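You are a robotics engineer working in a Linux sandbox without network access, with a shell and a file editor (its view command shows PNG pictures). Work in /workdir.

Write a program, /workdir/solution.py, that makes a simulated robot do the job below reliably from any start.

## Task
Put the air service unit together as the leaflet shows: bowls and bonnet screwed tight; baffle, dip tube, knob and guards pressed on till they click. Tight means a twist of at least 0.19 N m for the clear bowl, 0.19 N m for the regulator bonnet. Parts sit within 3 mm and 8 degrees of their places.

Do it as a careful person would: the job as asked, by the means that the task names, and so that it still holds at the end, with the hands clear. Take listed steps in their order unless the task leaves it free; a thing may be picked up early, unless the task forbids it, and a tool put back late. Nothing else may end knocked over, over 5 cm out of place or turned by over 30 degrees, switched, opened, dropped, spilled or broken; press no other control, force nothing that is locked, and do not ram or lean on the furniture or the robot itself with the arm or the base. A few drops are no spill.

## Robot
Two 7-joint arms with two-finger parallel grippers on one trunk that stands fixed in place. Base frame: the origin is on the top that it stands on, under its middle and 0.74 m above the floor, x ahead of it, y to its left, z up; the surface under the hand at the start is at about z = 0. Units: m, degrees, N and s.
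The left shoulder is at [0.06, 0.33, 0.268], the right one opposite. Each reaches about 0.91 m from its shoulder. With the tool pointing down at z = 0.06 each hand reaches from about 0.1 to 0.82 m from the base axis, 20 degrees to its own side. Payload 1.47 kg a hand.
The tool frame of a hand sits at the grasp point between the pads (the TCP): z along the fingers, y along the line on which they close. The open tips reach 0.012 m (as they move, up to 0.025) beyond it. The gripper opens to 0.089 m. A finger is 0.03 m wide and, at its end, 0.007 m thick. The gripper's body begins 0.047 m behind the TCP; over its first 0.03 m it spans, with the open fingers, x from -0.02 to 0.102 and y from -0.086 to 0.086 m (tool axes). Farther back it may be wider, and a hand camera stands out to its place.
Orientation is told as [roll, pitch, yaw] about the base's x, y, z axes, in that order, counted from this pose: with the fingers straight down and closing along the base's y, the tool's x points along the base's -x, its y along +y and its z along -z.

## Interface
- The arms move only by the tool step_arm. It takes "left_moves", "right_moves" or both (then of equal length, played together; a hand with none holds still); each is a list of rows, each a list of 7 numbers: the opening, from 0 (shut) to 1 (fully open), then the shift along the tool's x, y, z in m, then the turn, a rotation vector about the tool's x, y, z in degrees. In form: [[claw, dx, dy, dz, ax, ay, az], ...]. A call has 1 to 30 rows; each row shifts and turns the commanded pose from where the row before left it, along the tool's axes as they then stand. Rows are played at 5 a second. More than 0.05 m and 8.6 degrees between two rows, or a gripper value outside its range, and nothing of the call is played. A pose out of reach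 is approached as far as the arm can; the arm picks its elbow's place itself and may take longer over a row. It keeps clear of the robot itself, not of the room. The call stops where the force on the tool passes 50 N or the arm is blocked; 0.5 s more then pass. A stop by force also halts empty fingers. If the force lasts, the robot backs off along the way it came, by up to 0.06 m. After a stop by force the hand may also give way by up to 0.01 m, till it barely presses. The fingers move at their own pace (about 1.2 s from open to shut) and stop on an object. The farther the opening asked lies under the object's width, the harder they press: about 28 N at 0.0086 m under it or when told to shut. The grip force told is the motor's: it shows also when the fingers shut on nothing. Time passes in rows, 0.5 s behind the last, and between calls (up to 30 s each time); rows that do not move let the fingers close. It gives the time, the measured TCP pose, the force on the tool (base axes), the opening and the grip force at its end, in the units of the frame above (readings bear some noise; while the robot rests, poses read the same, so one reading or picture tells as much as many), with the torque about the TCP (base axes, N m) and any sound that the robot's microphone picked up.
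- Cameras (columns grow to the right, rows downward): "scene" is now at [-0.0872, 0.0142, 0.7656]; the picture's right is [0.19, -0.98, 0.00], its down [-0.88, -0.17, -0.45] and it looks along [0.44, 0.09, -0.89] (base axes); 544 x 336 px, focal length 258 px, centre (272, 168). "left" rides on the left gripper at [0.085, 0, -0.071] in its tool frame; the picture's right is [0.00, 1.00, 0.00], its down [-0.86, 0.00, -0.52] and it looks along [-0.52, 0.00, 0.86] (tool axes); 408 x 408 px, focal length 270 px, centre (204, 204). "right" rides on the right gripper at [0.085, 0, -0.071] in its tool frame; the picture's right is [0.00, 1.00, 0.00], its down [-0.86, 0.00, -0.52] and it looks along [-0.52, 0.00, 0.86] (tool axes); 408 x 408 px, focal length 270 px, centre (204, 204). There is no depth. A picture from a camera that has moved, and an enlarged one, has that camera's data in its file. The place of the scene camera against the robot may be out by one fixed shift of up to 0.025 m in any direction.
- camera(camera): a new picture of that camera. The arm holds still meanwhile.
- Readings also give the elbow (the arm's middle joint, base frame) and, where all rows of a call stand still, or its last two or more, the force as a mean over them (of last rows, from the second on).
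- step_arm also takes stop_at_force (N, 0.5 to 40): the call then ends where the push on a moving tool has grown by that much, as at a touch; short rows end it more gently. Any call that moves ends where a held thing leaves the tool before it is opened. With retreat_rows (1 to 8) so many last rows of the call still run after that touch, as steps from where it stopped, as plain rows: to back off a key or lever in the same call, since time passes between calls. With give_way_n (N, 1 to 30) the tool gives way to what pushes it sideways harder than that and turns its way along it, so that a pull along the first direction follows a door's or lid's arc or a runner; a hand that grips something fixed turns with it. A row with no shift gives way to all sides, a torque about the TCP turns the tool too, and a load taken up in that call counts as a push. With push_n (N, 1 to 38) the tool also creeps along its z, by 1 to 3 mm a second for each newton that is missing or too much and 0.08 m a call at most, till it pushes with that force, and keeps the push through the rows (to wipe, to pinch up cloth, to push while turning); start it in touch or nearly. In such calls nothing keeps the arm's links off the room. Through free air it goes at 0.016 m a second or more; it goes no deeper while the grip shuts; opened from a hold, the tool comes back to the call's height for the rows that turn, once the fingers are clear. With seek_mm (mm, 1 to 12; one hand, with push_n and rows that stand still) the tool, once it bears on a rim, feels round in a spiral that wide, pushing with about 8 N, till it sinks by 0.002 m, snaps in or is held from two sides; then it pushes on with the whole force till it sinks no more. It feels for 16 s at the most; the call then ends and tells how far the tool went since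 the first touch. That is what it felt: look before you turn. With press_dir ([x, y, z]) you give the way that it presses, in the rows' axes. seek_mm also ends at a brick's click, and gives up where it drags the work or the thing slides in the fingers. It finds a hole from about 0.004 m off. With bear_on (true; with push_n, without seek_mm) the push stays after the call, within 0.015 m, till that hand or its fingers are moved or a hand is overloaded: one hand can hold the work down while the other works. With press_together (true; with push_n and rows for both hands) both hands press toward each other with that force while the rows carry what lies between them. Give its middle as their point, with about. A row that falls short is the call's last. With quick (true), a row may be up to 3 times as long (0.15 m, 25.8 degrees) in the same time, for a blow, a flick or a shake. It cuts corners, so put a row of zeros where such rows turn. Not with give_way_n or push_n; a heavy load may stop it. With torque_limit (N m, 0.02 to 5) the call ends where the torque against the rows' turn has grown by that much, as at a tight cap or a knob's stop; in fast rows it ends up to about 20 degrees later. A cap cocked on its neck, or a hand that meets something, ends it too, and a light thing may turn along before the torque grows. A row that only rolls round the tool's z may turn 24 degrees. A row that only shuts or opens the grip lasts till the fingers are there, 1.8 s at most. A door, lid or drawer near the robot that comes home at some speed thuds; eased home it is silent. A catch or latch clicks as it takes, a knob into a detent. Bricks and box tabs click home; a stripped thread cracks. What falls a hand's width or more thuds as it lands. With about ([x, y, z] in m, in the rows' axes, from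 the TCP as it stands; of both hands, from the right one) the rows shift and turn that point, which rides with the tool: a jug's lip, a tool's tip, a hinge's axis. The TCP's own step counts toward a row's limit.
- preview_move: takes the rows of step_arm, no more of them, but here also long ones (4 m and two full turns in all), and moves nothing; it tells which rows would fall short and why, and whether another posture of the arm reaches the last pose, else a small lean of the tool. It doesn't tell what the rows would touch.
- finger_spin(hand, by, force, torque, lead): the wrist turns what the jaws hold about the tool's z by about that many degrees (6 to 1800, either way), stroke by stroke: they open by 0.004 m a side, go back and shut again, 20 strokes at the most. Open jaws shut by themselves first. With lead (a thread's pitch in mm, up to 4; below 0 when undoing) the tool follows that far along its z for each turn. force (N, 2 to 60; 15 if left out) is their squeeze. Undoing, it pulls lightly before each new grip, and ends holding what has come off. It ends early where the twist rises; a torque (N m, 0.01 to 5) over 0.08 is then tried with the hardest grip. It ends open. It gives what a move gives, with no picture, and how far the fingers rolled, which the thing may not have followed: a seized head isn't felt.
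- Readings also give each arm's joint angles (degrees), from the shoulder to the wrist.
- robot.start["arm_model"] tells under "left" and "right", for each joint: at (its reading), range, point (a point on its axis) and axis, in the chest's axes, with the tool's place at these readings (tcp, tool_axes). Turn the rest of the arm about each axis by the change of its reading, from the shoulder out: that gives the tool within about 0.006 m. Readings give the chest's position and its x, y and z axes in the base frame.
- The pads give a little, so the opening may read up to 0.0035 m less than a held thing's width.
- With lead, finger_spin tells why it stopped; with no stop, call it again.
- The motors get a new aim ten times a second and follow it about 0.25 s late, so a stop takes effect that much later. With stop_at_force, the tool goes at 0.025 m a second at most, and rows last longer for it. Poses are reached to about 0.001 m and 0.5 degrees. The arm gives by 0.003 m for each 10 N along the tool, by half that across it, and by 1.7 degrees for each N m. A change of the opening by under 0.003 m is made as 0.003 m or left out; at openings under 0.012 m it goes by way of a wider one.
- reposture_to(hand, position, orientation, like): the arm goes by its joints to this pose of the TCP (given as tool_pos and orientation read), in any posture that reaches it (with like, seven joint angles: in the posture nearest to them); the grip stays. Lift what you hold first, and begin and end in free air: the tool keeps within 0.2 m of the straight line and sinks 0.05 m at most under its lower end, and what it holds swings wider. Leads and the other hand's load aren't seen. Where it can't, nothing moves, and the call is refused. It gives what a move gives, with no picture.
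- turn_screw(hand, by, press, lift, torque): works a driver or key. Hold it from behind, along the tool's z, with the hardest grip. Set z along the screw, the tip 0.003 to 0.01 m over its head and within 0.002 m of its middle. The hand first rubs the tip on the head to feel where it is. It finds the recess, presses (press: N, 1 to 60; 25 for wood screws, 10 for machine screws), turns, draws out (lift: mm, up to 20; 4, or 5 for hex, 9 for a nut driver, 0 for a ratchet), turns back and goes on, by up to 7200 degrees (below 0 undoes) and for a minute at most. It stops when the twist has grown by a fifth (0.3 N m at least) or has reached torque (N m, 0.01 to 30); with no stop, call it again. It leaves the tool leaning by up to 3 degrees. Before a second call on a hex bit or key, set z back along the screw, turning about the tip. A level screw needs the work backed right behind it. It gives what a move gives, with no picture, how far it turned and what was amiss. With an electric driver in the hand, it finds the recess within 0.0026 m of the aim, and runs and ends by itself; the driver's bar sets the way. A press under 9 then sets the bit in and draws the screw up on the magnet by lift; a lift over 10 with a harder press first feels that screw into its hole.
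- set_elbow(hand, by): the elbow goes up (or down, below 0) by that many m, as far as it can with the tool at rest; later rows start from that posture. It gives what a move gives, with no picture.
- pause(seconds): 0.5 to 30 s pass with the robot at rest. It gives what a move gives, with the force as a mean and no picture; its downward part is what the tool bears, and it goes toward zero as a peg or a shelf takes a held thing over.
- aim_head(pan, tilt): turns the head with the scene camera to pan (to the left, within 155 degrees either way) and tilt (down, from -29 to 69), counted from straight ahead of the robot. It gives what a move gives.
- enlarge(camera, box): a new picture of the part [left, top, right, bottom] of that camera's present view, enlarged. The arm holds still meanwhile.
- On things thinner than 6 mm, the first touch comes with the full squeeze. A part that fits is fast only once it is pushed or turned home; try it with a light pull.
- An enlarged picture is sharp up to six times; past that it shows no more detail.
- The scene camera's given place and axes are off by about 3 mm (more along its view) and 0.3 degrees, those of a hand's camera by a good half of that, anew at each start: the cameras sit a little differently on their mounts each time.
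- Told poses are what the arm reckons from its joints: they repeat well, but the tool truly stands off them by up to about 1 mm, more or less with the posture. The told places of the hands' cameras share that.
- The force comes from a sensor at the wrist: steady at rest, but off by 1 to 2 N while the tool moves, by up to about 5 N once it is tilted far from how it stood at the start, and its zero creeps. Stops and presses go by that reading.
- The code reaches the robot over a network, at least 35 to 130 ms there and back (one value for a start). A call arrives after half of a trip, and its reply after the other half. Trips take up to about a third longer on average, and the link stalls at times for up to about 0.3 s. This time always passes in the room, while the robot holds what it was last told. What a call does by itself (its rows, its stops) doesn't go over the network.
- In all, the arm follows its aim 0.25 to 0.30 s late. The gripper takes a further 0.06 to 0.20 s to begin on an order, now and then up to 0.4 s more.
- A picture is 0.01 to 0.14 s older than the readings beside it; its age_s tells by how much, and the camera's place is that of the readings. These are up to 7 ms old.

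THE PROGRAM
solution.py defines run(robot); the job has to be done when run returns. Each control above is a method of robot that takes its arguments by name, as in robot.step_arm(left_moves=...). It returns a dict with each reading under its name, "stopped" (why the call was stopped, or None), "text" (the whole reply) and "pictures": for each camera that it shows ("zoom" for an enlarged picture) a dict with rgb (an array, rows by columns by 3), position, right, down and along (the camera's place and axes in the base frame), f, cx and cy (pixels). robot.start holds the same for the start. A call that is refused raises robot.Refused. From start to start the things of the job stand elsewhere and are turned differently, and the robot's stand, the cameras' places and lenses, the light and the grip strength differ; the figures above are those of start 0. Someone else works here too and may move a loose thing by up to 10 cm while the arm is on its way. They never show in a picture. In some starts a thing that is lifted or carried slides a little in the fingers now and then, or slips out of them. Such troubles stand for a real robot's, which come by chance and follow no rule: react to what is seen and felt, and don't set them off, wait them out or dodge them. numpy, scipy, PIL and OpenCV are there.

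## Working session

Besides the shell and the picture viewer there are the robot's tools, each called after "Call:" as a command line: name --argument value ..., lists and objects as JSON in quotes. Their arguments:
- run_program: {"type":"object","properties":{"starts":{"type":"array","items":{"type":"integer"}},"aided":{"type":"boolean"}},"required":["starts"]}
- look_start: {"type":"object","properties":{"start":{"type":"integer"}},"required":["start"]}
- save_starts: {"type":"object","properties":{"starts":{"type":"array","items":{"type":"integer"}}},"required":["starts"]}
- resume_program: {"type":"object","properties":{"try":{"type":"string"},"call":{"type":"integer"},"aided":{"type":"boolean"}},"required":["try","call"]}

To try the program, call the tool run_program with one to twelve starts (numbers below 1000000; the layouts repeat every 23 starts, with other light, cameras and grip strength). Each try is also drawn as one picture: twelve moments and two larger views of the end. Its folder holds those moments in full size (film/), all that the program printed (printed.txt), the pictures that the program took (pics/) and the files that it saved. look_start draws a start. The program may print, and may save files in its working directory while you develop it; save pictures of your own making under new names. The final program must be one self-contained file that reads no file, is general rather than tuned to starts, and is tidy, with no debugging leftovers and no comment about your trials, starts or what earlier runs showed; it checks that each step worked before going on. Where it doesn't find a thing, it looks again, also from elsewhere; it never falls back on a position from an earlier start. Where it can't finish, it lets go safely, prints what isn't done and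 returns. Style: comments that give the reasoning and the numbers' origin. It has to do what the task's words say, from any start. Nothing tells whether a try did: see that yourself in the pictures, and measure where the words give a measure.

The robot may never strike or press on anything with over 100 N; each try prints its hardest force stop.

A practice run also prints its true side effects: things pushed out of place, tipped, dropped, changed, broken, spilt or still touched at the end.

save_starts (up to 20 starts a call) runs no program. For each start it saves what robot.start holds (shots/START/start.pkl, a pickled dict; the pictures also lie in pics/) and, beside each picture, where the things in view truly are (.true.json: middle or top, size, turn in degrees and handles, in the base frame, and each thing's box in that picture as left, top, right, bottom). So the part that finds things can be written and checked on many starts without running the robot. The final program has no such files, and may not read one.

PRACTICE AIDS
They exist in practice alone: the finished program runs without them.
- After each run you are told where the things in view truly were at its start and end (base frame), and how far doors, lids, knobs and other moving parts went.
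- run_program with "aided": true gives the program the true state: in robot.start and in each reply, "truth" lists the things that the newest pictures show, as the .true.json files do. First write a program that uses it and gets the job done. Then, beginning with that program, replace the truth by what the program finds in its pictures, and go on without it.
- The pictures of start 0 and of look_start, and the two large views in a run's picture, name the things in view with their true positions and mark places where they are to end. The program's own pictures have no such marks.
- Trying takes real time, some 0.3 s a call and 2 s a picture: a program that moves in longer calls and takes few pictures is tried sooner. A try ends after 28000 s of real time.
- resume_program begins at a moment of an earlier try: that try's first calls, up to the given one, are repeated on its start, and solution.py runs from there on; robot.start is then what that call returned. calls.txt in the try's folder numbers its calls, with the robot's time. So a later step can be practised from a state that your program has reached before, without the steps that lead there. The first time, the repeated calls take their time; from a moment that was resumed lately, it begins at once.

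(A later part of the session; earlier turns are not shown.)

Call:
run_program --starts '[34,28,47,51,52,55,48,57,56,46,60,63]' --aided true

```text
start 34: the program ran to its end; ended at 1175 s after 754 calls; force stops 0; side effects: none; picture: runs/038_start34/film.png
truly, at the start (base frame, m): filter element middle [0.154, 0.182, 0.017], turned -5.0 degrees; brass poppet middle [0.21, -0.045, 0.009], turned 54.0 degrees; regulator diaphragm middle [0.046, -0.143, 0.01], turned 73.0 degrees; main spring middle [0.289, -0.183, 0.018], turned -44.0 degrees; spring button middle [0.312, -0.37, 0.006], turned 94.0 degrees; clear bowl middle [0.376, 0.316, 0.022], turned -11.0 degrees; bowl guard middle [0.304, 0.474, 0.026], turned -165.0 degrees; clear bowl middle [0.39, 0.066, 0.022], turned -46.0 degrees; bowl guard middle [0.22, 0.35, 0.026], turned -168.0 degrees; regulator bonnet middle [0.474, -0.252, 0.021], turned 26.0 degrees; regulator knob middle [0.408, -0.165, 0.011], turned 53.0 degrees; dip tube middle [0.24, 0.062, 0.009], turned 71.0 degrees; leaflet middle [0.577, 0.09, 0.133], turned -90.0 degrees
truly, at the end (base frame, m): poppet spring middle [0.03, -0.254, 0.008], turned 90.0 degrees; brass poppet middle [0.21, -0.045, 0.009], turned 54.0 degrees; regulator diaphragm middle [0.046, -0.143, 0.01], turned 73.0 degrees; main spring middle [0.289, -0.183, 0.018], turned -44.0 degrees; spring button middle [0.312, -0.37, 0.006], turned 94.0 degrees; filter baffle middle [0.298, 0.178, 0.119], turned 74.0 degrees; clear bowl middle [0.376, 0.316, 0.022], turned -11.0 degrees; bowl guard middle [0.304, 0.474, 0.026], turned -165.0 degrees; clear bowl middle [0.39, 0.066, 0.022], turned -46.0 degrees; bowl guard middle [0.22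, 0.35, 0.026], turned -168.0 degrees; regulator bonnet middle [0.474, -0.252, 0.021], turned 26.0 degrees; regulator knob middle [0.408, -0.165, 0.011], turned 53.0 degrees; dip tube middle [0.298, 0.002, 0.096], turned 26.0 degrees
#425 poppet spring: the hand was held up on its way to the poppet spring
#450 poppet spring: the hand was held up on its way to the poppet spring
#475 poppet spring: the hand was held up on its way to the poppet spring
#502 poppet spring: the hand was held up on its way to the poppet spring
#528 poppet spring: the hand was held up on its way to the poppet spring
#553 poppet spring: the hand was held up on its way to the poppet spring
#579 poppet spring: the hand was held up on its way to the poppet spring
#602 poppet spring: the hand was held up on its way to the poppet spring
#613 poppet spring: the left arm finds no clear way
#613 poppet spring: the left arm finds no clear way
#613 poppet spring: the left arm finds no clear way
#613 poppet spring: the left arm finds no clear way
#613 poppet spring: the left arm finds no clear way
#613 poppet spring: the left arm finds no clear way
#624 poppet spring: the hand was held up on its way to the poppet spring
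#648 poppet spring: the hand was held up on its way to the poppet spring
#670 poppet spring: the hand was held up on its way to the poppet spring
#695 poppet spring: the hand was held up on its way to the poppet spring
#720 poppet spring: the hand was held up on its way to the poppet spring
#747 poppet spring: the hand was held up on its way to the poppet spring
#747 Stopped: gave up on the poppet spring. Not done: poppet spring on the regulator, poppet on the regulator, diaphragm on the regulator, main spring on the regulator, spring button on the regulator, bonnet on the regulator, knob on the regulator, bowl on the filter, bowl on the oiler, guard on the filter, guard on the oiler

start 28: the program ran to its end; ended at 1695 s after 1196 calls; force stops 0; side effects: none; picture: runs/038_start28/film.png
truly, at the start (base frame, m): swirl ring middle [0.209, -0.187, 0.005], turned -78.0 degrees; filter element middle [0.245, 0.372, 0.017], turned -37.0 degrees; regulator diaphragm middle [0.024, -0.232, 0.01], turned 82.0 degrees; main spring middle [0.385, -0.109, 0.018], turned 130.0 degrees; spring button middle [0.306, -0.324, 0.006], turned -58.0 degrees; filter baffle middle [0.372, -0.03, 0.009], turned -8.0 degrees; clear bowl middle [0.063, 0.211, 0.022], turned -115.0 degrees; bowl guard middle [0.369, 0.323, 0.026], turned -159.0 degrees; clear bowl middle [0.094, -0.048, 0.022], turned 103.0 degrees; bowl guard middle [0.199, 0.155, 0.026], turned 144.0 degrees; regulator knob middle [0.407, -0.168, 0.011], turned 171.0 degrees; dip tube middle [0.367, -0.251, 0.009], turned 40.0 degrees; leaflet middle [0.556, -0.091, 0.133], turned -88.0 degrees
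truly, at the end (base frame, m): swirl ring middle [0.298, 0.078, 0.071], turned -19.0 degrees; filter element middle [0.298, 0.079, 0.093], turned -67.0 degrees; filter baffle middle [0.298, 0.078, 0.119], turned 5.0 degrees; clear bowl middle [0.298, 0.078, 0.106], turned -53.0 degrees; bowl guard middle [0.298, 0.078, 0.088], turned 166.0 degrees; clear bowl middle [0.298, -0.098, 0.106], turned -13.0 degrees; bowl guard middle [0.298, -0.098, 0.088], turned 179.0 degrees; regulator bonnet middle [0.298, -0.01, 0.11], turned -68.0 degrees; regulator knob middle [0.298, -0.01, 0.145], turned 141.0 degrees; dip tube middle [0.298, -0.098, 0.096], turned 0.0 degrees
#596 diaphragm: the hand was held up on its way to the diaphragm
#1190 The unit is put together.

start 47: the program ran to its end; ended at 1234 s after 740 calls; force stops 0; side effects: none; picture: runs/038_start47/film.png
truly, at the start (base frame, m): swirl ring middle [0.444, 0.126, 0.005], turned 136.0 degrees; filter element middle [0.231, 0.245, 0.017], turned -8.0 degrees; poppet spring middle [0.49, -0.34, 0.008], turned -66.0 degrees; brass poppet middle [0.368, -0.414, 0.009], turned 42.0 degrees; regulator diaphragm middle [0.261, 0.074, 0.01], turned 53.0 degrees; main spring middle [0.11, -0.014, 0.018], turned -66.0 degrees; spring button middle [0.424, -0.122, 0.006], turned -125.0 degrees; filter baffle middle [0.385, 0.337, 0.009], turned 111.0 degrees; clear bowl middle [0.419, 0.025, 0.022], turned 75.0 degrees; bowl guard middle [0.472, 0.22, 0.026], turned -63.0 degrees; clear bowl middle [0.234, -0.068, 0.022], turned -67.0 degrees; bowl guard middle [0.237, 0.17, 0.026], turned -128.0 degrees; regulator knob middle [0.431, -0.25, 0.011], turned -159.0 degrees; dip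 tube middle [0.427, -0.343, 0.009], turned -118.0 degrees; leaflet middle [0.627, -0.06, 0.133], turned -90.0 degrees
truly, at the end (base frame, m): 
#738 The unit is put together.

start 51: the program ran to its end; ended at 1489 s after 871 calls; force stops 0; side effects: none; picture: runs/038_start51/film.png
truly, at the start (base frame, m): swirl ring middle [0.209, -0.187, 0.005], turned -78.0 degrees; filter element middle [0.245, 0.372, 0.017], turned -37.0 degrees; regulator diaphragm middle [0.024, -0.232, 0.01], turned 82.0 degrees; main spring middle [0.385, -0.109, 0.018], turned 130.0 degrees; spring button middle [0.306, -0.324, 0.006], turned -58.0 degrees; filter baffle middle [0.372, -0.03, 0.009], turned -8.0 degrees; clear bowl middle [0.063, 0.211, 0.022], turned -115.0 degrees; bowl guard middle [0.369, 0.323, 0.026], turned -159.0 degrees; clear bowl middle [0.094, -0.048, 0.022], turned 103.0 degrees; bowl guard middle [0.199, 0.155, 0.026], turned 144.0 degrees; regulator bonnet middle [0.192, -0.452, 0.021], turned 45.0 degrees; regulator knob middle [0.407, -0.168, 0.011], turned 171.0 degrees; dip tube middle [0.367, -0.251, 0.009], turned 40.0 degrees; leaflet middle [0.556, -0.091, 0.133], turned -88.0 degrees
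truly, at the end (base frame, m): swirl ring middle [0.298, 0.078, 0.071], turned -114.0 degrees; filter element middle [0.298, 0.078, 0.093], turned -96.0 degrees; filter baffle middle [0.298, 0.078, 0.119], turned 5.0 degrees; clear bowl middle [0.298, 0.078, 0.106], turned 52.0 degrees; bowl guard middle [0.298, 0.078, 0.088], turned -89.0 degrees; clear bowl middle [0.298, -0.098, 0.106], turned -89.0 degrees; bowl guard middle [0.298, -0.098, 0.088], turned 180.0 degrees; regulator bonnet middle [0.298, -0.01, 0.11], turned -75.0 degrees; regulator knob middle [0.298, -0.01, 0.145], turned -160.0 degrees; dip tube middle [0.298, -0.098, 0.096], turned -46.0 degrees
#133 swirl ring: things are not where they seemed to be
#868 The unit is put together.

start 52: the program ran to its end; ended at 1541 s after 941 calls; force stops 0; side effects: none; picture: runs/038_start52/film.png
truly, at the start (base frame, m): swirl ring middle [0.216, 0.072, 0.005], turned -161.0 degrees; filter element middle [0.392, 0.044, 0.017], turned -73.0 degrees; poppet spring middle [0.367, -0.431, 0.008], turned 122.0 degrees; brass poppet middle [0.224, -0.1, 0.009], turned -60.0 degrees; regulator diaphragm middle [0.371, -0.515, 0.01], turned 104.0 degrees; main spring middle [0.212, -0.328, 0.018], turned -72.0 degrees; spring button middle [0.194, -0.265, 0.006], turned -62.0 degrees; filter baffle middle [0.142, 0.143, 0.009], turned -151.0 degrees; clear bowl middle [0.199, -0.165, 0.022], turned 121.0 degrees; bowl guard middle [0.285, 0.407, 0.026], turned -106.0 degrees; clear bowl middle [0.087, -0.144, 0.022], turned 56.0 degrees; bowl guard middle [0.31, 0.16, 0.026], turned -103.0 degrees; regulator bonnet middle [0.279, -0.408, 0.021], turned 125.0 degrees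; regulator knob middle [0.328, -0.318, 0.011], turned 63.0 degrees; dip tube middle [0.414, -0.127, 0.009], turned -159.0 degrees; leaflet middle [0.568, -0.141, 0.133], turned -89.0 degrees
truly, at the end (base frame, m): filter baffle middle [0.298, -0.022, 0.119], turned 178.0 degrees; clear bowl middle [0.298, -0.198, 0.106], turned 50.0 degrees; bowl guard middle [0.298, -0.198, 0.088], turned 109.0 degrees; clear bowl middle [0.298, -0.022, 0.106], turned -43.0 degrees; bowl guard middle [0.298, -0.022, 0.088], turned 135.0 degrees; regulator bonnet middle [0.298, -0.11, 0.11], turned -45.0 degrees; regulator knob middle [0.298, -0.11, 0.145], turned 63.0 degrees; dip tube middle [0.298, -0.198, 0.096], turned 86.0 degrees
#327 poppet: the poppet slipped out of the fingers
#821 guard: the guard slipped out of the fingers
#873 guard: the guard has slid in the fingers
#936 The unit is put together.

start 55: the program ran to its end; ended at 326 s after 272 calls; force stops 0; side effects: none; picture: runs/038_start55/film.png
truly, at the start (base frame, m): swirl ring middle [0.247, 0.387, 0.005], turned 82.0 degrees; filter element middle [0.422, 0.127, 0.017], turned -119.0 degrees; brass poppet middle [0.376, -0.236, 0.009], turned -131.0 degrees; regulator diaphragm middle [0.102, -0.017, 0.01], turned -156.0 degrees; main spring middle [0.185, -0.367, 0.018], turned -32.0 degrees; spring button middle [0.303, -0.201, 0.006], turned -10.0 degrees; filter baffle middle [0.186, 0.349, 0.009], turned -69.0 degrees; clear bowl middle [0.361, 0.221, 0.022], turned 51.0 degrees; bowl guard middle [0.265, 0.268, 0.026], turned 99.0 degrees; clear bowl middle [0.403, -0.147, 0.022], turned 24.0 degrees; bowl guard middle [0.104, 0.199, 0.026], turned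 -39.0 degrees; regulator bonnet middle [0.358, -0.366, 0.021], turned 96.0 degrees; regulator knob middle [0.199, -0.438, 0.011], turned -170.0 degrees; dip tube middle [0.185, -0.065, 0.009], turned -91.0 degrees; leaflet middle [0.572, -0.021, 0.133], turned -90.0 degrees
truly, at the end (base frame, m): filter element middle [0.298, 0.078, 0.093], turned -149.0 degrees; poppet spring middle [0.205, 0.117, 0.008], turned -61.0 degrees; brass poppet middle [0.376, -0.236, 0.009], turned -131.0 degrees; regulator diaphragm middle [0.102, -0.017, 0.01], turned -156.0 degrees; main spring middle [0.185, -0.367, 0.018], turned -32.0 degrees; spring button middle [0.303, -0.201, 0.006], turned -10.0 degrees; filter baffle middle [0.007, 0.069, 0.012], turned 73.0 degrees; clear bowl middle [0.361, 0.221, 0.022], turned 51.0 degrees; bowl guard middle [0.265, 0.268, 0.026], turned 99.0 degrees; clear bowl middle [0.403, -0.147, 0.022], turned 24.0 degrees; bowl guard middle [0.104, 0.199, 0.026], turned -39.0 degrees; regulator bonnet middle [0.358, -0.366, 0.021], turned 96.0 degrees; regulator knob middle [0.199, -0.438, 0.011], turned -170.0 degrees; dip tube middle [0.185, -0.065, 0.009], turned -91.0 degrees
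#205 baffle: the baffle slipped out of the fingers
#213 baffle: no way to take the baffle
#217 baffle: no way to take the baffle
#220 baffle: no way to take the baffle
#223 baffle: no way to take the baffle
#226 baffle: no way to take the baffle
#229 baffle: no way to take the baffle
#232 baffle: no way to take the baffle
#235 baffle: no way to take the baffle
#238 baffle: no way to take the baffle
#241 baffle: no way to take the baffle
#244 baffle: no way to take the baffle
#247 baffle: no way to take the baffle
#250 baffle: no way to take the baffle
#253 baffle: no way to take the baffle
#257 baffle: no way to take the baffle
#260 baffle: no way to take the baffle
#263 baffle: no way to take the baffle
#267 baffle: no way to take the baffle
#270 baffle: no way to take the baffle
#270 Stopped: gave up on the baffle. Not done: baffle on the filter, dip tube on the oiler, poppet spring on the regulator, poppet on the regulator, diaphragm on the regulator, main spring on the regulator, spring button on the regulator, bonnet on the regulator, knob on the regulator, bowl on the filter, bowl on the oiler, guard on the filter, guard on the oiler

start 48: the program ran to its end; ended at 1274 s after 751 calls; force stops 0; side effects: none; picture: runs/038_start48/film.png
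truly, at the start (base frame, m): swirl ring middle [0.136, 0.213, 0.005], turned -44.0 degrees; filter element middle [0.282, -0.032, 0.017], turned -115.0 degrees; poppet spring middle [0.344, -0.194, 0.008], turned -20.0 degrees; brass poppet middle [0.435, -0.031, 0.009], turned -40.0 degrees; regulator diaphragm middle [0.109, -0.13, 0.01], turned 117.0 degrees; main spring middle [0.384, -0.326, 0.018], turned -172.0 degrees; spring button middle [0.329, -0.476, 0.006], turned -101.0 degrees; filter baffle middle [0.265, 0.229, 0.009], turned 142.0 degrees; clear bowl middle [0.228, 0.333, 0.022], turned 105.0 degrees; bowl guard middle [0.422, 0.186, 0.026], turned -12.0 degrees; clear bowl middle [0.16, -0.013, 0.022], turned 60.0 degrees; bowl guard middle [0.459, 0.384, 0.026], turned 18.0 degrees; regulator bonnet middle [0.243, -0.322, 0.021], turned 69.0 degrees; regulator knob middle [0.422, -0.183, 0.011], turned -39.0 degrees; dip tube middle [0.456, -0.377, 0.009], turned -113.0 degrees; leaflet middle [0.627, -0.01, 0.133], turned -90.0 degrees
truly, at the end (base frame, m): filter baffle middle [0.348, 0.078, 0.119], turned 142.0 degrees; clear bowl middle [0.348, -0.098, 0.106], turned 157.0 degrees; bowl guard middle [0.348, -0.098, 0.088], turned -90.0 degrees; clear bowl middle [0.348, 0.078, 0.106], turned 142.0 degrees; bowl guard middle [0.348, 0.078, 0.088], turned 150.0 degrees; regulator bonnet middle [0.348, -0.01, 0.11], turned -130.0 degrees; regulator knob middle [0.348, -0.01, 0.145], turned -42.0 degrees; dip tube middle [0.348, -0.098, 0.096], turned -90.0 degrees
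#486 knob: things are not where they seemed to be
#749 The unit is put together.

start 57: the program ran to its end; ended at 1492 s after 883 calls; force stops 0; side effects: none; picture: runs/038_start57/film.png
truly, at the start (base frame, m): filter element middle [0.154, 0.183, 0.017], turned -5.0 degrees; regulator diaphragm middle [0.046, -0.143, 0.01], turned 73.0 degrees; main spring middle [0.289, -0.183, 0.018], turned -44.0 degrees; spring button middle [0.312, -0.37, 0.006], turned 94.0 degrees; filter baffle middle [0.222, 0.547, 0.009], turned 89.0 degrees; clear bowl middle [0.376, 0.316, 0.022], turned -11.0 degrees; bowl guard middle [0.304, 0.474, 0.026], turned -165.0 degrees; clear bowl middle [0.39, 0.066, 0.022], turned -46.0 degrees; bowl guard middle [0.22, 0.35, 0.026], turned -168.0 degrees; regulator bonnet middle [0.474, -0.252, 0.021], turned 26.0 degrees; regulator knob middle [0.408, -0.165, 0.011], turned 53.0 degrees; dip tube middle [0.24, 0.062, 0.009], turned 71.0 degrees; leaflet middle [0.577, 0.09, 0.133], turned -90.0 degrees
truly, at the end (base frame, m): swirl ring middle [0.298, 0.179, 0.071], turned 130.0 degrees; filter element middle [0.298, 0.178, 0.093], turned -21.0 degrees; filter baffle middle [0.298, 0.178, 0.119], turned 74.0 degrees; clear bowl middle [0.298, 0.002, 0.106], turned 5.0 degrees; bowl guard middle [0.298, 0.178, 0.088], turned -75.0 degrees; clear bowl middle [0.298, 0.178, 0.106], turned 112.0 degrees; bowl guard middle [0.298, 0.002, 0.088], turned -122.0 degrees; regulator bonnet middle [0.298, 0.09, 0.11], turned 19.0 degrees; regulator knob middle [0.298, 0.09, 0.145], turned 8.0 degrees; dip tube middle [0.298, 0.002, 0.096], turned -63.0 degrees
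#483 main spring: things are not where they seemed to be
#878 The unit is put together.

start 56: the program ran to its end; ended at 1380 s after 793 calls; force stops 0; side effects: none; picture: runs/038_start56/film.png
truly, at the start (base frame, m): swirl ring middle [0.265, -0.011, 0.005], turned -117.0 degrees; filter element middle [0.362, 0.288, 0.017], turned -45.0 degrees; regulator diaphragm middle [0.476, -0.195, 0.01], turned 109.0 degrees; main spring middle [0.105, -0.058, 0.018], turned 152.0 degrees; spring button middle [0.465, -0.273, 0.006], turned 156.0 degrees; filter baffle middle [0.229, 0.052, 0.009], turned 32.0 degrees; clear bowl middle [0.482, 0.367, 0.022], turned 25.0 degrees; bowl guard middle [0.44, 0.198, 0.026], turned 163.0 degrees; clear bowl middle [0.471, -0.039, 0.022], turned -48.0 degrees; bowl guard middle [0.247, 0.317, 0.026], turned 71.0 degrees; regulator bonnet middle [0.277, -0.222, 0.021], turned 91.0 degrees; regulator knob middle [0.37, -0.397, 0.011], turned 85.0 degrees; dip tube middle [0.389, -0.179, 0.009], turned 37.0 degrees; leaflet middle [0.627, 0.04, 0.133], turned -90.0 degrees; stroke adjuster middle [0.368, -0.645, 0.036], turned -90.0 degrees
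truly, at the end (base frame, m): swirl ring middle [0.348, 0.128, 0.071], turned -87.0 degrees; filter element middle [0.348, 0.128, 0.093], turned -45.0 degrees; filter baffle middle [0.348, 0.128, 0.119], turned 47.0 degrees; clear bowl middle [0.348, 0.128, 0.106], turned -143.0 degrees; bowl guard middle [0.348, -0.048, 0.088], turned -129.0 degrees; clear bowl middle [0.348, -0.048, 0.106], turned -101.0 degrees; bowl guard middle [0.348, 0.128, 0.088], turned 87.0 degrees; regulator bonnet middle [0.348, 0.04, 0.11], turned 36.0 degrees; regulator knob middle [0.348, 0.04, 0.145], turned -147.0 degrees; dip tube middle [0.348, -0.048, 0.096], turned -46.0 degrees
#262 poppet spring: the hand was held up on its way to the poppet spring
#272 poppet spring: the robot won't move its left arm that way
#747 guard: the guard slipped out of the fingers
#790 The unit is put together.

start 46: the program ran to its end; ended at 1322 s after 789 calls; force stops 0; side effects: none; picture: runs/038_start46/film.png
truly, at the start (base frame, m): swirl ring middle [0.286, 0.38, 0.005], turned 99.0 degrees; filter element middle [0.205, 0.468, 0.017], turned 115.0 degrees; poppet spring middle [0.278, 0.201, 0.008], turned -73.0 degrees; brass poppet middle [0.34, -0.265, 0.009], turned -104.0 degrees; regulator diaphragm middle [0.434, -0.113, 0.01], turned 49.0 degrees; main spring middle [0.255, -0.09, 0.018], turned 69.0 degrees; spring button middle [0.274, 0.043, 0.006], turned -44.0 degrees; filter baffle middle [0.364, 0.392, 0.009], turned 163.0 degrees; clear bowl middle [0.235, 0.109, 0.022], turned -171.0 degrees; bowl guard middle [0.394, 0.494, 0.026], turned -119.0 degrees; clear bowl middle [0.101, 0.158, 0.022], turned 54.0 degrees; bowl guard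 middle [0.237, 0.297, 0.026], turned -9.0 degrees; regulator bonnet middle [0.582, -0.138, 0.021], turned -88.0 degrees; regulator knob middle [0.094, -0.085, 0.011], turned -171.0 degrees; dip tube middle [0.462, 0.136, 0.009], turned 97.0 degrees; leaflet middle [0.61, 0.165, 0.133], turned -90.0 degrees
truly, at the end (base frame, m): 
#511 bowl: things are not where they seemed to be
#787 The unit is put together.

start 60: the program ran to its end; ended at 1507 s after 871 calls; force stops 0; side effects: none; picture: runs/038_start60/film.png
truly, at the start (base frame, m): swirl ring middle [0.08, 0.202, 0.005], turned -178.0 degrees; filter element middle [0.264, 0.384, 0.017], turned 124.0 degrees; brass poppet middle [0.423, -0.174, 0.009], turned 177.0 degrees; regulator diaphragm middle [0.233, -0.324, 0.01], turned -15.0 degrees; main spring middle [0.317, -0.338, 0.018], turned -2.0 degrees; spring button middle [0.316, -0.415, 0.006], turned -161.0 degrees; filter baffle middle [0.265, 0.091, 0.009], turned -6.0 degrees; clear bowl middle [0.149, -0.159, 0.022], turned -22.0 degrees; bowl guard middle [0.392, -0.009, 0.026], turned -83.0 degrees; clear bowl middle [0.145, -0.047, 0.022], turned 122.0 degrees; bowl guard middle [0.435, 0.237, 0.026], turned 172.0 degrees; regulator bonnet middle [0.32, -0.561, 0.021], turned 157.0 degrees; regulator knob middle [-0.005, -0.198, 0.011], turned -67.0 degrees; dip tube middle [0.414, -0.114, 0.009], turned 63.0 degrees; leaflet middle [0.577, -0.11, 0.133], turned -90.0 degrees; stroke adjuster middle [0.318, -0.795, 0.036], turned -90.0 degrees
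truly, at the end (base frame, m): 
#251 baffle: things are not where they seemed to be
#866 The unit is put together.

start 63: the program ran to its end; ended at 1301 s after 741 calls; force stops 0; side effects: none; picture: runs/038_start63/film.png
truly, at the start (base frame, m): swirl ring middle [0.389, 0.299, 0.005], turned 77.0 degrees; filter element middle [0.213, 0.297, 0.017], turned 171.0 degrees; poppet spring middle [0.312, -0.205, 0.008], turned -129.0 degrees; brass poppet middle [0.243, -0.315, 0.009], turned -8.0 degrees; regulator diaphragm middle [0.24, 0.066, 0.01], turned -2.0 degrees; main spring middle [0.467, -0.108, 0.018], turned -81.0 degrees; spring button middle [0.421, -0.097, 0.006], turned 72.0 degrees; filter baffle middle [0.5, 0.348, 0.009], turned -35.0 degrees; clear bowl middle [0.234, -0.022, 0.022], turned 132.0 degrees; bowl guard middle [0.397, 0.437, 0.026], turned 128.0 degrees; clear bowl middle [0.18, -0.25, 0.022], turned -159.0 degrees; bowl guard middle [0.427, 0.219, 0.026], turned -108.0 degrees; regulator bonnet middle [0.534, -0.222, 0.021], turned 137.0 degrees; regulator knob middle [0.339, -0.322, 0.011], turned 110.0 degrees; dip tube middle [0.412, 0.079, 0.009], turned 79.0 degrees; leaflet middle [0.617, 0.097, 0.133], turned -88.0 degrees
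truly, at the end (base frame, m): filter baffle middle [0.348, 0.128, 0.119], turned -95.0 degrees; clear bowl middle [0.348, 0.128, 0.106], turned -98.0 degrees; bowl guard middle [0.348, 0.128, 0.088], turned -104.0 degrees; clear bowl middle [0.348, -0.048, 0.106], turned 45.0 degrees; bowl guard middle [0.348, -0.048, 0.088], turned 41.0 degrees; regulator bonnet middle [0.348, 0.04, 0.11], turned -61.0 degrees; regulator knob middle [0.348, 0.04, 0.145], turned 125.0 degrees; dip tube middle [0.348, -0.048, 0.096], turned -105.0 degrees
#738 The unit is put together.
```

```bash
cd /workdir && wc -l src/*.py && grep -h "LEANT\|NEAR" runs/038*/log.txt | head -30
```

```text
   145 src/10_geometry.py
   165 src/20_parts.py
   196 src/30_edges.py
    89 src/40_room.py
   452 src/50_arm.py
   302 src/55_seeing.py
    91 src/60_setup.py
    74 src/65_bench.py
   311 src/70_plan.py
   204 src/80_handling.py
   207 src/90_job.py
  2236 total
#585 NEAR reposture_to left 28 0.0249 [-54.4, -36.1, -2.1, 172.8, 32.3, 77.9, -147.2]
#589 NEAR step_arm left 28 0.0237 [-50.6, -20.5, -2.5, 174.0, 37.5, 63.4, -156.2]
#591 NEAR step_arm left 28 0.0237 [-47.7, -8.3, -2.7, 172.9, 44.3, 54.7, -164.3]
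#592 NEAR step_arm left 28 0.0241 [-47.7, -8.4, -2.7, 173.0, 44.3, 54.6, -164.3]
#594 NEAR step_arm left 28 0.0240 [-53.9, -35.6, -2.4, 172.5, 31.8, 77.8, -147.3]
```

```bash
cd /workdir && cat src/70_plan.py
```

```text
# ---------------------------------------------------------------- planning grips

MARGIN = 0.014   # the fingers come down this much wider than what they are to take
NARROW = 0.008   # or this much, in a tight spot
LEANS = range(-45, 76, 15)   # of the hand; with its camera low it can lean less
YAWS = range(0, 360, 15)
ROLLS = range(-32, 33, 8)


def cheapest(options):
    return sorted(options, key=lambda option: option.cost)


def slanted(degrees):
    """In the tool's axes, the direction that leans that far from the wrist toward the camera."""
    return np.array([math.sin(math.radians(degrees)), 0, -math.cos(math.radians(degrees))])


@dataclass
class Grip:
    """A part's foot and axis in the tool's axes, the width between the pads, and how sure it is."""
    base: np.ndarray
    axis: np.ndarray
    gap: float
    cost: float = 0.0

    def tool_at(self, base, axes):
        return base - axes @ self.base


def upright_grip(kind):
    gap = 2 * kind.shape.widest(kind.hold, kind.shape.height)
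    return Grip((tip_reach(gap) + kind.hold) * Z, -Z, gap)


@cache
def pad_places(kind, slant):
    """Grips with the part's axis at this slant, surest first. The pads have to bear on a good
    length of the widest thing between them, also when they land 1.5 mm off."""
    shape, axis, error = kind.shape, slanted(slant), 1.5 * MM
    levels = np.arange(0.5 * MM, shape.height, MM)
    radii, across = shape.radius_at(levels), np.linspace(-1, 1, 9)
    spine = levels[:, None] * axis
    section = (spine[:, None] + (radii[:, None] * across)[..., None] * slanted(slant + 90)).reshape(-1, 3)
    thickness = (radii[:, None] * np.sqrt(1 - across ** 2)).ravel()
    low, high = spine.min(0) - 0.012, spine.max(0) + 0.03
    grips = []
    for x in np.arange(low[0], high[0] - 0.016, 2 * MM):
        for z in np.arange(low[2], high[2], MM):
            half = thickness[(np.abs(section[:, 0] - x) < 0.015 + error) & (section[:, 2] < z + error)].max(initial=0)
            borne = ((radii > half - 0.3 * MM) & (np.abs(spine[:, 0] - x) < 0.015 - error)
                     & (spine[:, 2] < z - error) & (spine[:, 2] > z - 0.03))
            if borne.sum() >= min(5, (radii > half - 0.3 * MM).sum()):   # 5 mm, or all of a thin rim
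                centre = spine[borne].mean(0)
                cost = (6 / borne.sum() + abs(centre[0] - x) * 20 + norm(centre - shape.bulk * axis) * 10
                        + max(0, 0.010 - (z - centre[2])) * 40)
                grips.append(Grip(np.array([-x, 0, tip_reach(2 * half) - z]), axis, round(2 * half, 4), cost))
    return cheapest(grips)


@cache
def floor_balls(gap):
    """The gripper's balls, grown by what they are to keep off the table: 1 mm for the fingers,
    9 mm for the rest."""
    balls = gripper_balls(gap)
    balls[:, 3] += np.where(balls[:, 2] < -0.04, 0.009, 0.001)
    return balls


def lowest(gap, ups):
    """How far under the TCP the gripper needs room, if these directions of the tool point up."""
    return (floor_balls(gap)[:, 3] - ups @ floor_balls(gap)[:, :3].T).max(-1)


def comes_off(kind, grip, gap, rise):
    """Whether the hand, opened this far, can make this move (in its axes) without touching the part."""
    balls = gripper_balls(gap)
    way = balls[:, :3] + np.linspace(0, 1, 10)[:, None, None] * rise
    return (distance_to(kind.shape.solids(grip.base, grip.axis), way) - balls[:, 3]).min() > 0.3 * (gap - grip.gap)


@cache
def find_grips(kind, slant, leans, tight):
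    """Grips at this slant that keep off the table at each of the hand's leans, and from which the
    open hand can rise: the surest, at least 15 mm apart, and for a tight spot also those that
    hold the part farthest out toward each edge of the pads."""
    def free(grip):
        return all(comes_off(kind, grip, grip.gap + MARGIN, HOVER * slanted(lean)) for lean in leans)

    ups = np.array([slanted(lean) for lean in leans])
    lifts = np.array([kind.shape.lift(turn(Y, slant - lean) @ Z) for lean in leans])
    places = [grip for grip in pad_places(kind, slant) if (lifts - ups @ grip.base > lowest(grip.gap, ups)).all()]
    found = []
    for grip in places:
        if (not found or grip.cost < found[0].cost + 0.7) and all(abs((grip.base - other.base) @ grip.axis) > 0.015 for other in found):
            found += [grip] * free(grip)
    for gap in {grip.gap for grip in found} if tight else ():
        for side in (-90, -45, 135, 180, -135, 90):
            outward = sorted((grip for grip in places if grip.gap == gap), key=lambda grip: grip.cost - 400 * grip.base @ slanted(side))
            grip = next(filter(free, outward))
            found += [grip] * all(norm(grip.base - other.base) > 0.002 for other in found)
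    return found


@cache
def turnings(kind, now, raising, tight):
    """Ways to take a part that rests at the tilt `now` and put it down again, either as it lay or
    nearer to upright: (cost, lean, lean at the putting down, grip). Close over the mat the hand
    can't lean far enough to stand a small part up. Let go within two thirds of the way to its
    tipping point, the part drops into its rest by itself."""
    landings, found = {now: 0}, []
    if raising:
        tipping = {rest: kind.shape.tipping(rest) for rest in kind.rests if rest < now}
        landings = {rest + past: 2 * past / tipping[rest] + 2 * (rest > 0)
                    for rest in tipping for past in range(0, 2 * tipping[rest] // 3 + 1, 4)}
    for lean in LEANS:
        for sense in (1, -1) if now else (1,):
            ways = []
            for tilt, cost in landings.items():
                down = lean + sense * (now - tilt)
                grips = find_grips(kind, lean + sense * now, (lean, down), tight) if -50 < down < 80 else []
                ways += [(cost + (lean ** 2 + down ** 2) / 6000, down, grips)] * bool(grips)
            for cost, down, grips in sorted(ways, key=lambda way: way[0] + way[2][0].cost)[:1]:
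                found += [(cost, lean, down, grip) for grip in grips]
    return found


@dataclass
class Pick:
    """One way to take a part that lies at `end` (foot and axis): the hand, opened to `gap`, comes
    to `posture` and goes down by `rise`, while the other one waits at `stow`. If `lean_down` is
    not None, the part is to be put down again at that lean. If `sweep` is not None, the shut
    fingers come down beside the part and only push it that far."""
    cost: float
    part: Part
    end: tuple
    hand: Hand
    grip: Grip
    gap: float
    lean: float
    axes: np.ndarray
    rise: np.ndarray
    posture: np.ndarray
    stow: np.ndarray
    lean_down: float = None
    sweep: np.ndarray = None

    def position(self):
        return self.grip.tool_at(self.end[0], self.axes)


class Planner:
    """Finds how to get a part into the upright grip. One that lies, or that can't be reached from
    straight above, is first taken with a leaning hand and stood on a free spot."""

    def __init__(self, room, hands):
        self.room, self.hands = room, hands
        self.failures = []   # the picks that went wrong

    def failed(self, position, axes):
        """How many picks much like this one have gone wrong: within 30 mm and some 25 degrees."""
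        return sum(norm(position - pick.position()) < 0.03 and norm(axes - pick.axes) < 0.6 for pick in self.failures)

    def picks(self, part, base, axis, grip, lean, tight):
        """The best way for each hand to take the part in this pose, with this grip and lean. In a
        tight spot the fingers open less, and may come in slantwise or rolled round a lying part."""
        gap, solids = grip.gap + (NARROW if tight else MARGIN), self.room.solids(part)
        if abs(axis[2]) > 0.99:
            axes = np.array([leaning(lean, yaw) for yaw in YAWS])
        else:
            toward_camera = (leaning(lean, 0) @ grip.axis)[0] > 0
            facing = leaning(lean, math.degrees(math.atan2(axis[1], axis[0])) + (0 if toward_camera else 180))
            axes = np.array([turn(axis, roll) @ facing for roll in (ROLLS if tight else [0])])
        rises = np.tile(HOVER * Z, (len(axes), 1))
        if tight:
            slantwise = [HOVER * unit(Z - facing[:, 2]) for facing in axes]
            axes, rises = np.vstack([axes, axes]), np.vstack([rises, slantwise])
            fits = grip.tool_at(base, axes)[:, 2] > np.maximum(lowest(gap, axes[:, 2]), lowest(grip.gap, axes[:, 2])) - 0.5 * MM
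            free = cache(lambda rise: comes_off(part.kind, grip, gap, np.array(rise)))
            fits &= [free(tuple((rise @ facing).round(4))) for rise, facing in zip(rises, axes)]
            axes, rises = axes[fits], rises[fits]
        positions, found = grip.tool_at(base, axes), []
        for hand in self.hands if len(axes) else ():
            # It counts against a pick if something would stand between the camera and the part.
            sight = np.linspace(positions + axes @ hand.camera[0], base + axis * part.shape.height / 2, 20)
            blind = distance_to(solids, sight).min(0) < 0.008
            options = [Pick(cost + grip.cost + blind[k] + self.failed(positions[k], axes[k]), part, (base, axis), hand,
                            grip, gap, lean, axes[k], rises[k], posture, stow)
                       for cost, k, posture, stow in hand.approaches(positions, axes, gripper_balls(gap), solids, rises, tight)]
            found += cheapest(options)[:1]
        return found

    def changes(self, part, base, axis, raising, tight=False):
        """Ways to take the part from this pose and put it down elsewhere, raised or as it lay."""
        kind, ends, found = part.kind, [(base, axis)], []
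        if kind.reversible and abs(axis[2]) < 0.99:
            ends.append((base + kind.shape.height * axis, -axis))
        for base, axis in ends:
            for cost, lean, lean_down, grip in turnings(kind, round(angle(axis, Z)), raising, tight):
                for pick in self.picks(part, base, axis, grip, lean, tight):
                    pick.cost, pick.lean_down = pick.cost + cost, lean_down
                    found.append(pick)
        return cheapest(found)

    def sweeps(self, part):
        """Ways to push the part into the open. The narrow side of the shut fingers does it, since
        they can then lean away to either side with their tips still on the part's middle line."""
        solids, balls, found = self.room.solids(part), gripper_balls(0), []
        around = solids + self.hands[0].robot_solids()
        skin, middle = part.shape.surface(part.base, part.axis).reshape(-1, 3), flat(part.middle())
        for yaw in YAWS:
            way, lengths = heading(yaw), np.arange(0, 0.25, 0.02)
            space = distance_to(around, skin + lengths[:, None, None] * way, 0.05).min(1)
            open_way = np.minimum.accumulate(space) > min(space[0], 0.004) - 0.0015
            gains = open_way * ((space - space[0]) * 60 - lengths * 6)
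            if gains.max() < 0.1:
                continue
            sweep = lengths[gains.argmax()] * way
            axes = np.array([turn(way, roll) @ leaning(0, yaw + back) for roll in range(-45, 46, 15) for back in (0, 180)])
            positions = middle + (((skin - middle) @ way).min() - HALF_FINGER - 0.007) * way - tip_reach(0) * axes[:, :, 2]
            positions[:, 2] = lowest(0, axes[:, 2]) + MM
            rises = np.array([HOVER * unit(Z - facing[:, 2]) for facing in axes])
            for hand in self.hands:
                clear = np.all([hand.tool_slack(positions + share * sweep, axes, balls, solids) > 0
                                for share in np.linspace(0, 1, 12)], 0)
                ways = hand.approaches(positions[clear], axes[clear], balls, solids, rises[clear], True)
                ends = [k for _, k, _, _ in hand.approaches(positions[clear] + sweep, axes[clear], balls, solids, rises[clear], True)]
                for cost, k, posture, stow in ways:
                    position, facing, rise = positions[clear][k], axes[clear][k], rises[clear][k]
                    grip = Grip((part.base - position) @ facing, part.axis @ facing, 0)
                    found += [Pick(cost - gains.max() + self.failed(position, facing), part, (part.base, part.axis), hand,
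                                   grip, 0, 0, facing, rise, posture, stow, sweep=sweep)] * (k in ends)
        return found

    def free_spots(self, part, near, count=14):
        """Spots on the mat with room round them, near a point and spread out. A part that falls can
        roll some 0.2 m, so those near the mat's two open edges are shunned."""
        (front, right), (back, left) = self.room.mat
        grid = np.mgrid[front + 0.2:back - 0.1:0.02, right + 0.1:left - 0.1:0.02, 0:1].reshape(3, -1).T
        spots, inside = self.room.place(grid), (grid[:, :2] - [front, right]).min(1)
        columns = spots[:, None] + np.array([0.005, 0.05, 0.1])[:, None] * Z
        feet = [Rod(flat(hand.chain.points[0]), hand.chain.points[1], 0.15) for hand in self.hands]
        space = distance_to(self.room.solids(part) + self.hands[0].robot_solids() + feet, columns, 0.11).min(1)
        cost = (np.linalg.norm(spots - flat(near), axis=1) * 3 + (0.11 - space) * 25 + np.maximum(0, 0.27 - inside) * 15
                + 99 * (space < part.shape.radius + 0.02))
        chosen = []
        for k in np.argsort(cost):
            if len(chosen) < count and cost[k] < 99 and all(norm(spots[k] - spots[other]) > 0.07 for other in chosen):
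                chosen.append(k)
        return spots[chosen], cost[chosen]

    def put_down(self, part, hand, grip, lean, near, hover=HOVER):
        """Ways to put the part down at this lean so that it can be taken further from there, best
        first: the tool's position, axes and posture `hover` above the spot."""
        spots, costs = self.free_spots(part, near)
        axes = np.array([leaning(lean, yaw) for yaw in YAWS[::2]] * len(spots))
        spots, costs = (np.repeat(values, len(YAWS[::2]), 0) for values in (spots, costs))
        directions = axes @ grip.axis
        bases = spots + part.shape.lift(directions[0]) * Z - directions * [1, 1, 0] * part.shape.height / 2
        positions = bases - axes @ grip.base
        held = part.shape.surface(grip.base, grip.axis, 10).reshape(-1, 3)
        balls = np.vstack([gripper_balls(grip.gap + MARGIN), np.hstack([held, np.full((len(held), 1), 0.012)])])
        ways = hand.approaches(positions, axes, balls, self.room.solids(part), hover * Z)
        ways.sort(key=lambda way: way[0] + costs[way[1]])
        onward, found = {}, {}
        for cost, k, posture, _ in ways:
            pose = (*spots[k], *directions[k].round(2))
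            # Onward picks are slow to find, so a few will do; a good one that leans costs about 1.
            enough = found and (len(onward) > 10 or min(found.values())[0] < cost + costs[k] + 1)
            if pose not in onward and not enough and len(onward) < 40:
                onward[pose] = self.onward(part, *part.kind.settled(bases[k], directions[k]))
            if onward.get(pose) and k not in found:
                found[k] = cost + costs[k] + onward[pose][0].cost, k, posture
        return [(positions[k] + hover * Z, axes[k], posture) for _, k, posture in sorted(found.values())]

    def onward(self, part, base, axis):
        """The picks that bring a part in this pose nearer to the upright grip."""
        if axis[2] > 0.99:
            return cheapest(self.picks(part, base, Z, upright_grip(part.kind), 0, False))
        return self.changes(part, base, axis, True)

    def carries(self, parts, tight):
        """The untried picks that just take one of these parts to a better spot."""
        return [pick for part in parts for pick in self.changes(part, part.base, part.axis, False, tight)
                if not self.failed(pick.position(), pick.axes)]

    def candidates(self, parts):
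        """Lists of picks for these like parts, from the plainest to the last resort. The more picks
        have gone wrong on a spot, the sooner the part is moved from it by other means."""
        def tried_less_than(times):
            return [part for part in parts if sum(norm(pick.end[0] - part.base) < 0.02 for pick in self.failures) < times]

        yield [pick for part in tried_less_than(3) for pick in self.onward(part, part.base, part.axis)]
        yield self.carries(tried_less_than(5), False)
        yield self.carries(tried_less_than(2), True)
        yield [pick for part in parts for pick in self.sweeps(part)]
        yield self.carries([other for other in self.room.loose() if other not in parts
                            and any(norm(other.middle() - part.middle()) < 0.12 for part in parts)], True)
        yield [pick for part in parts for pick in self.changes(part, part.base, part.axis, False, True)]

    def plan(self, parts):
        """The best pick among these like parts."""
        for picks in self.candidates(parts):
            for pick in sorted(picks, key=lambda pick: pick.cost + (pick.lean_down is not None))[:6]:
                if pick.lean_down is None or self.put_down(pick.part, pick.hand, pick.grip, pick.lean_down, pick.end[0]):
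                    return pick
        for part in parts:
            part.lose()   # it may have been misjudged
        raise Trouble(f"no way to take the {parts[0].kind.name}")
```

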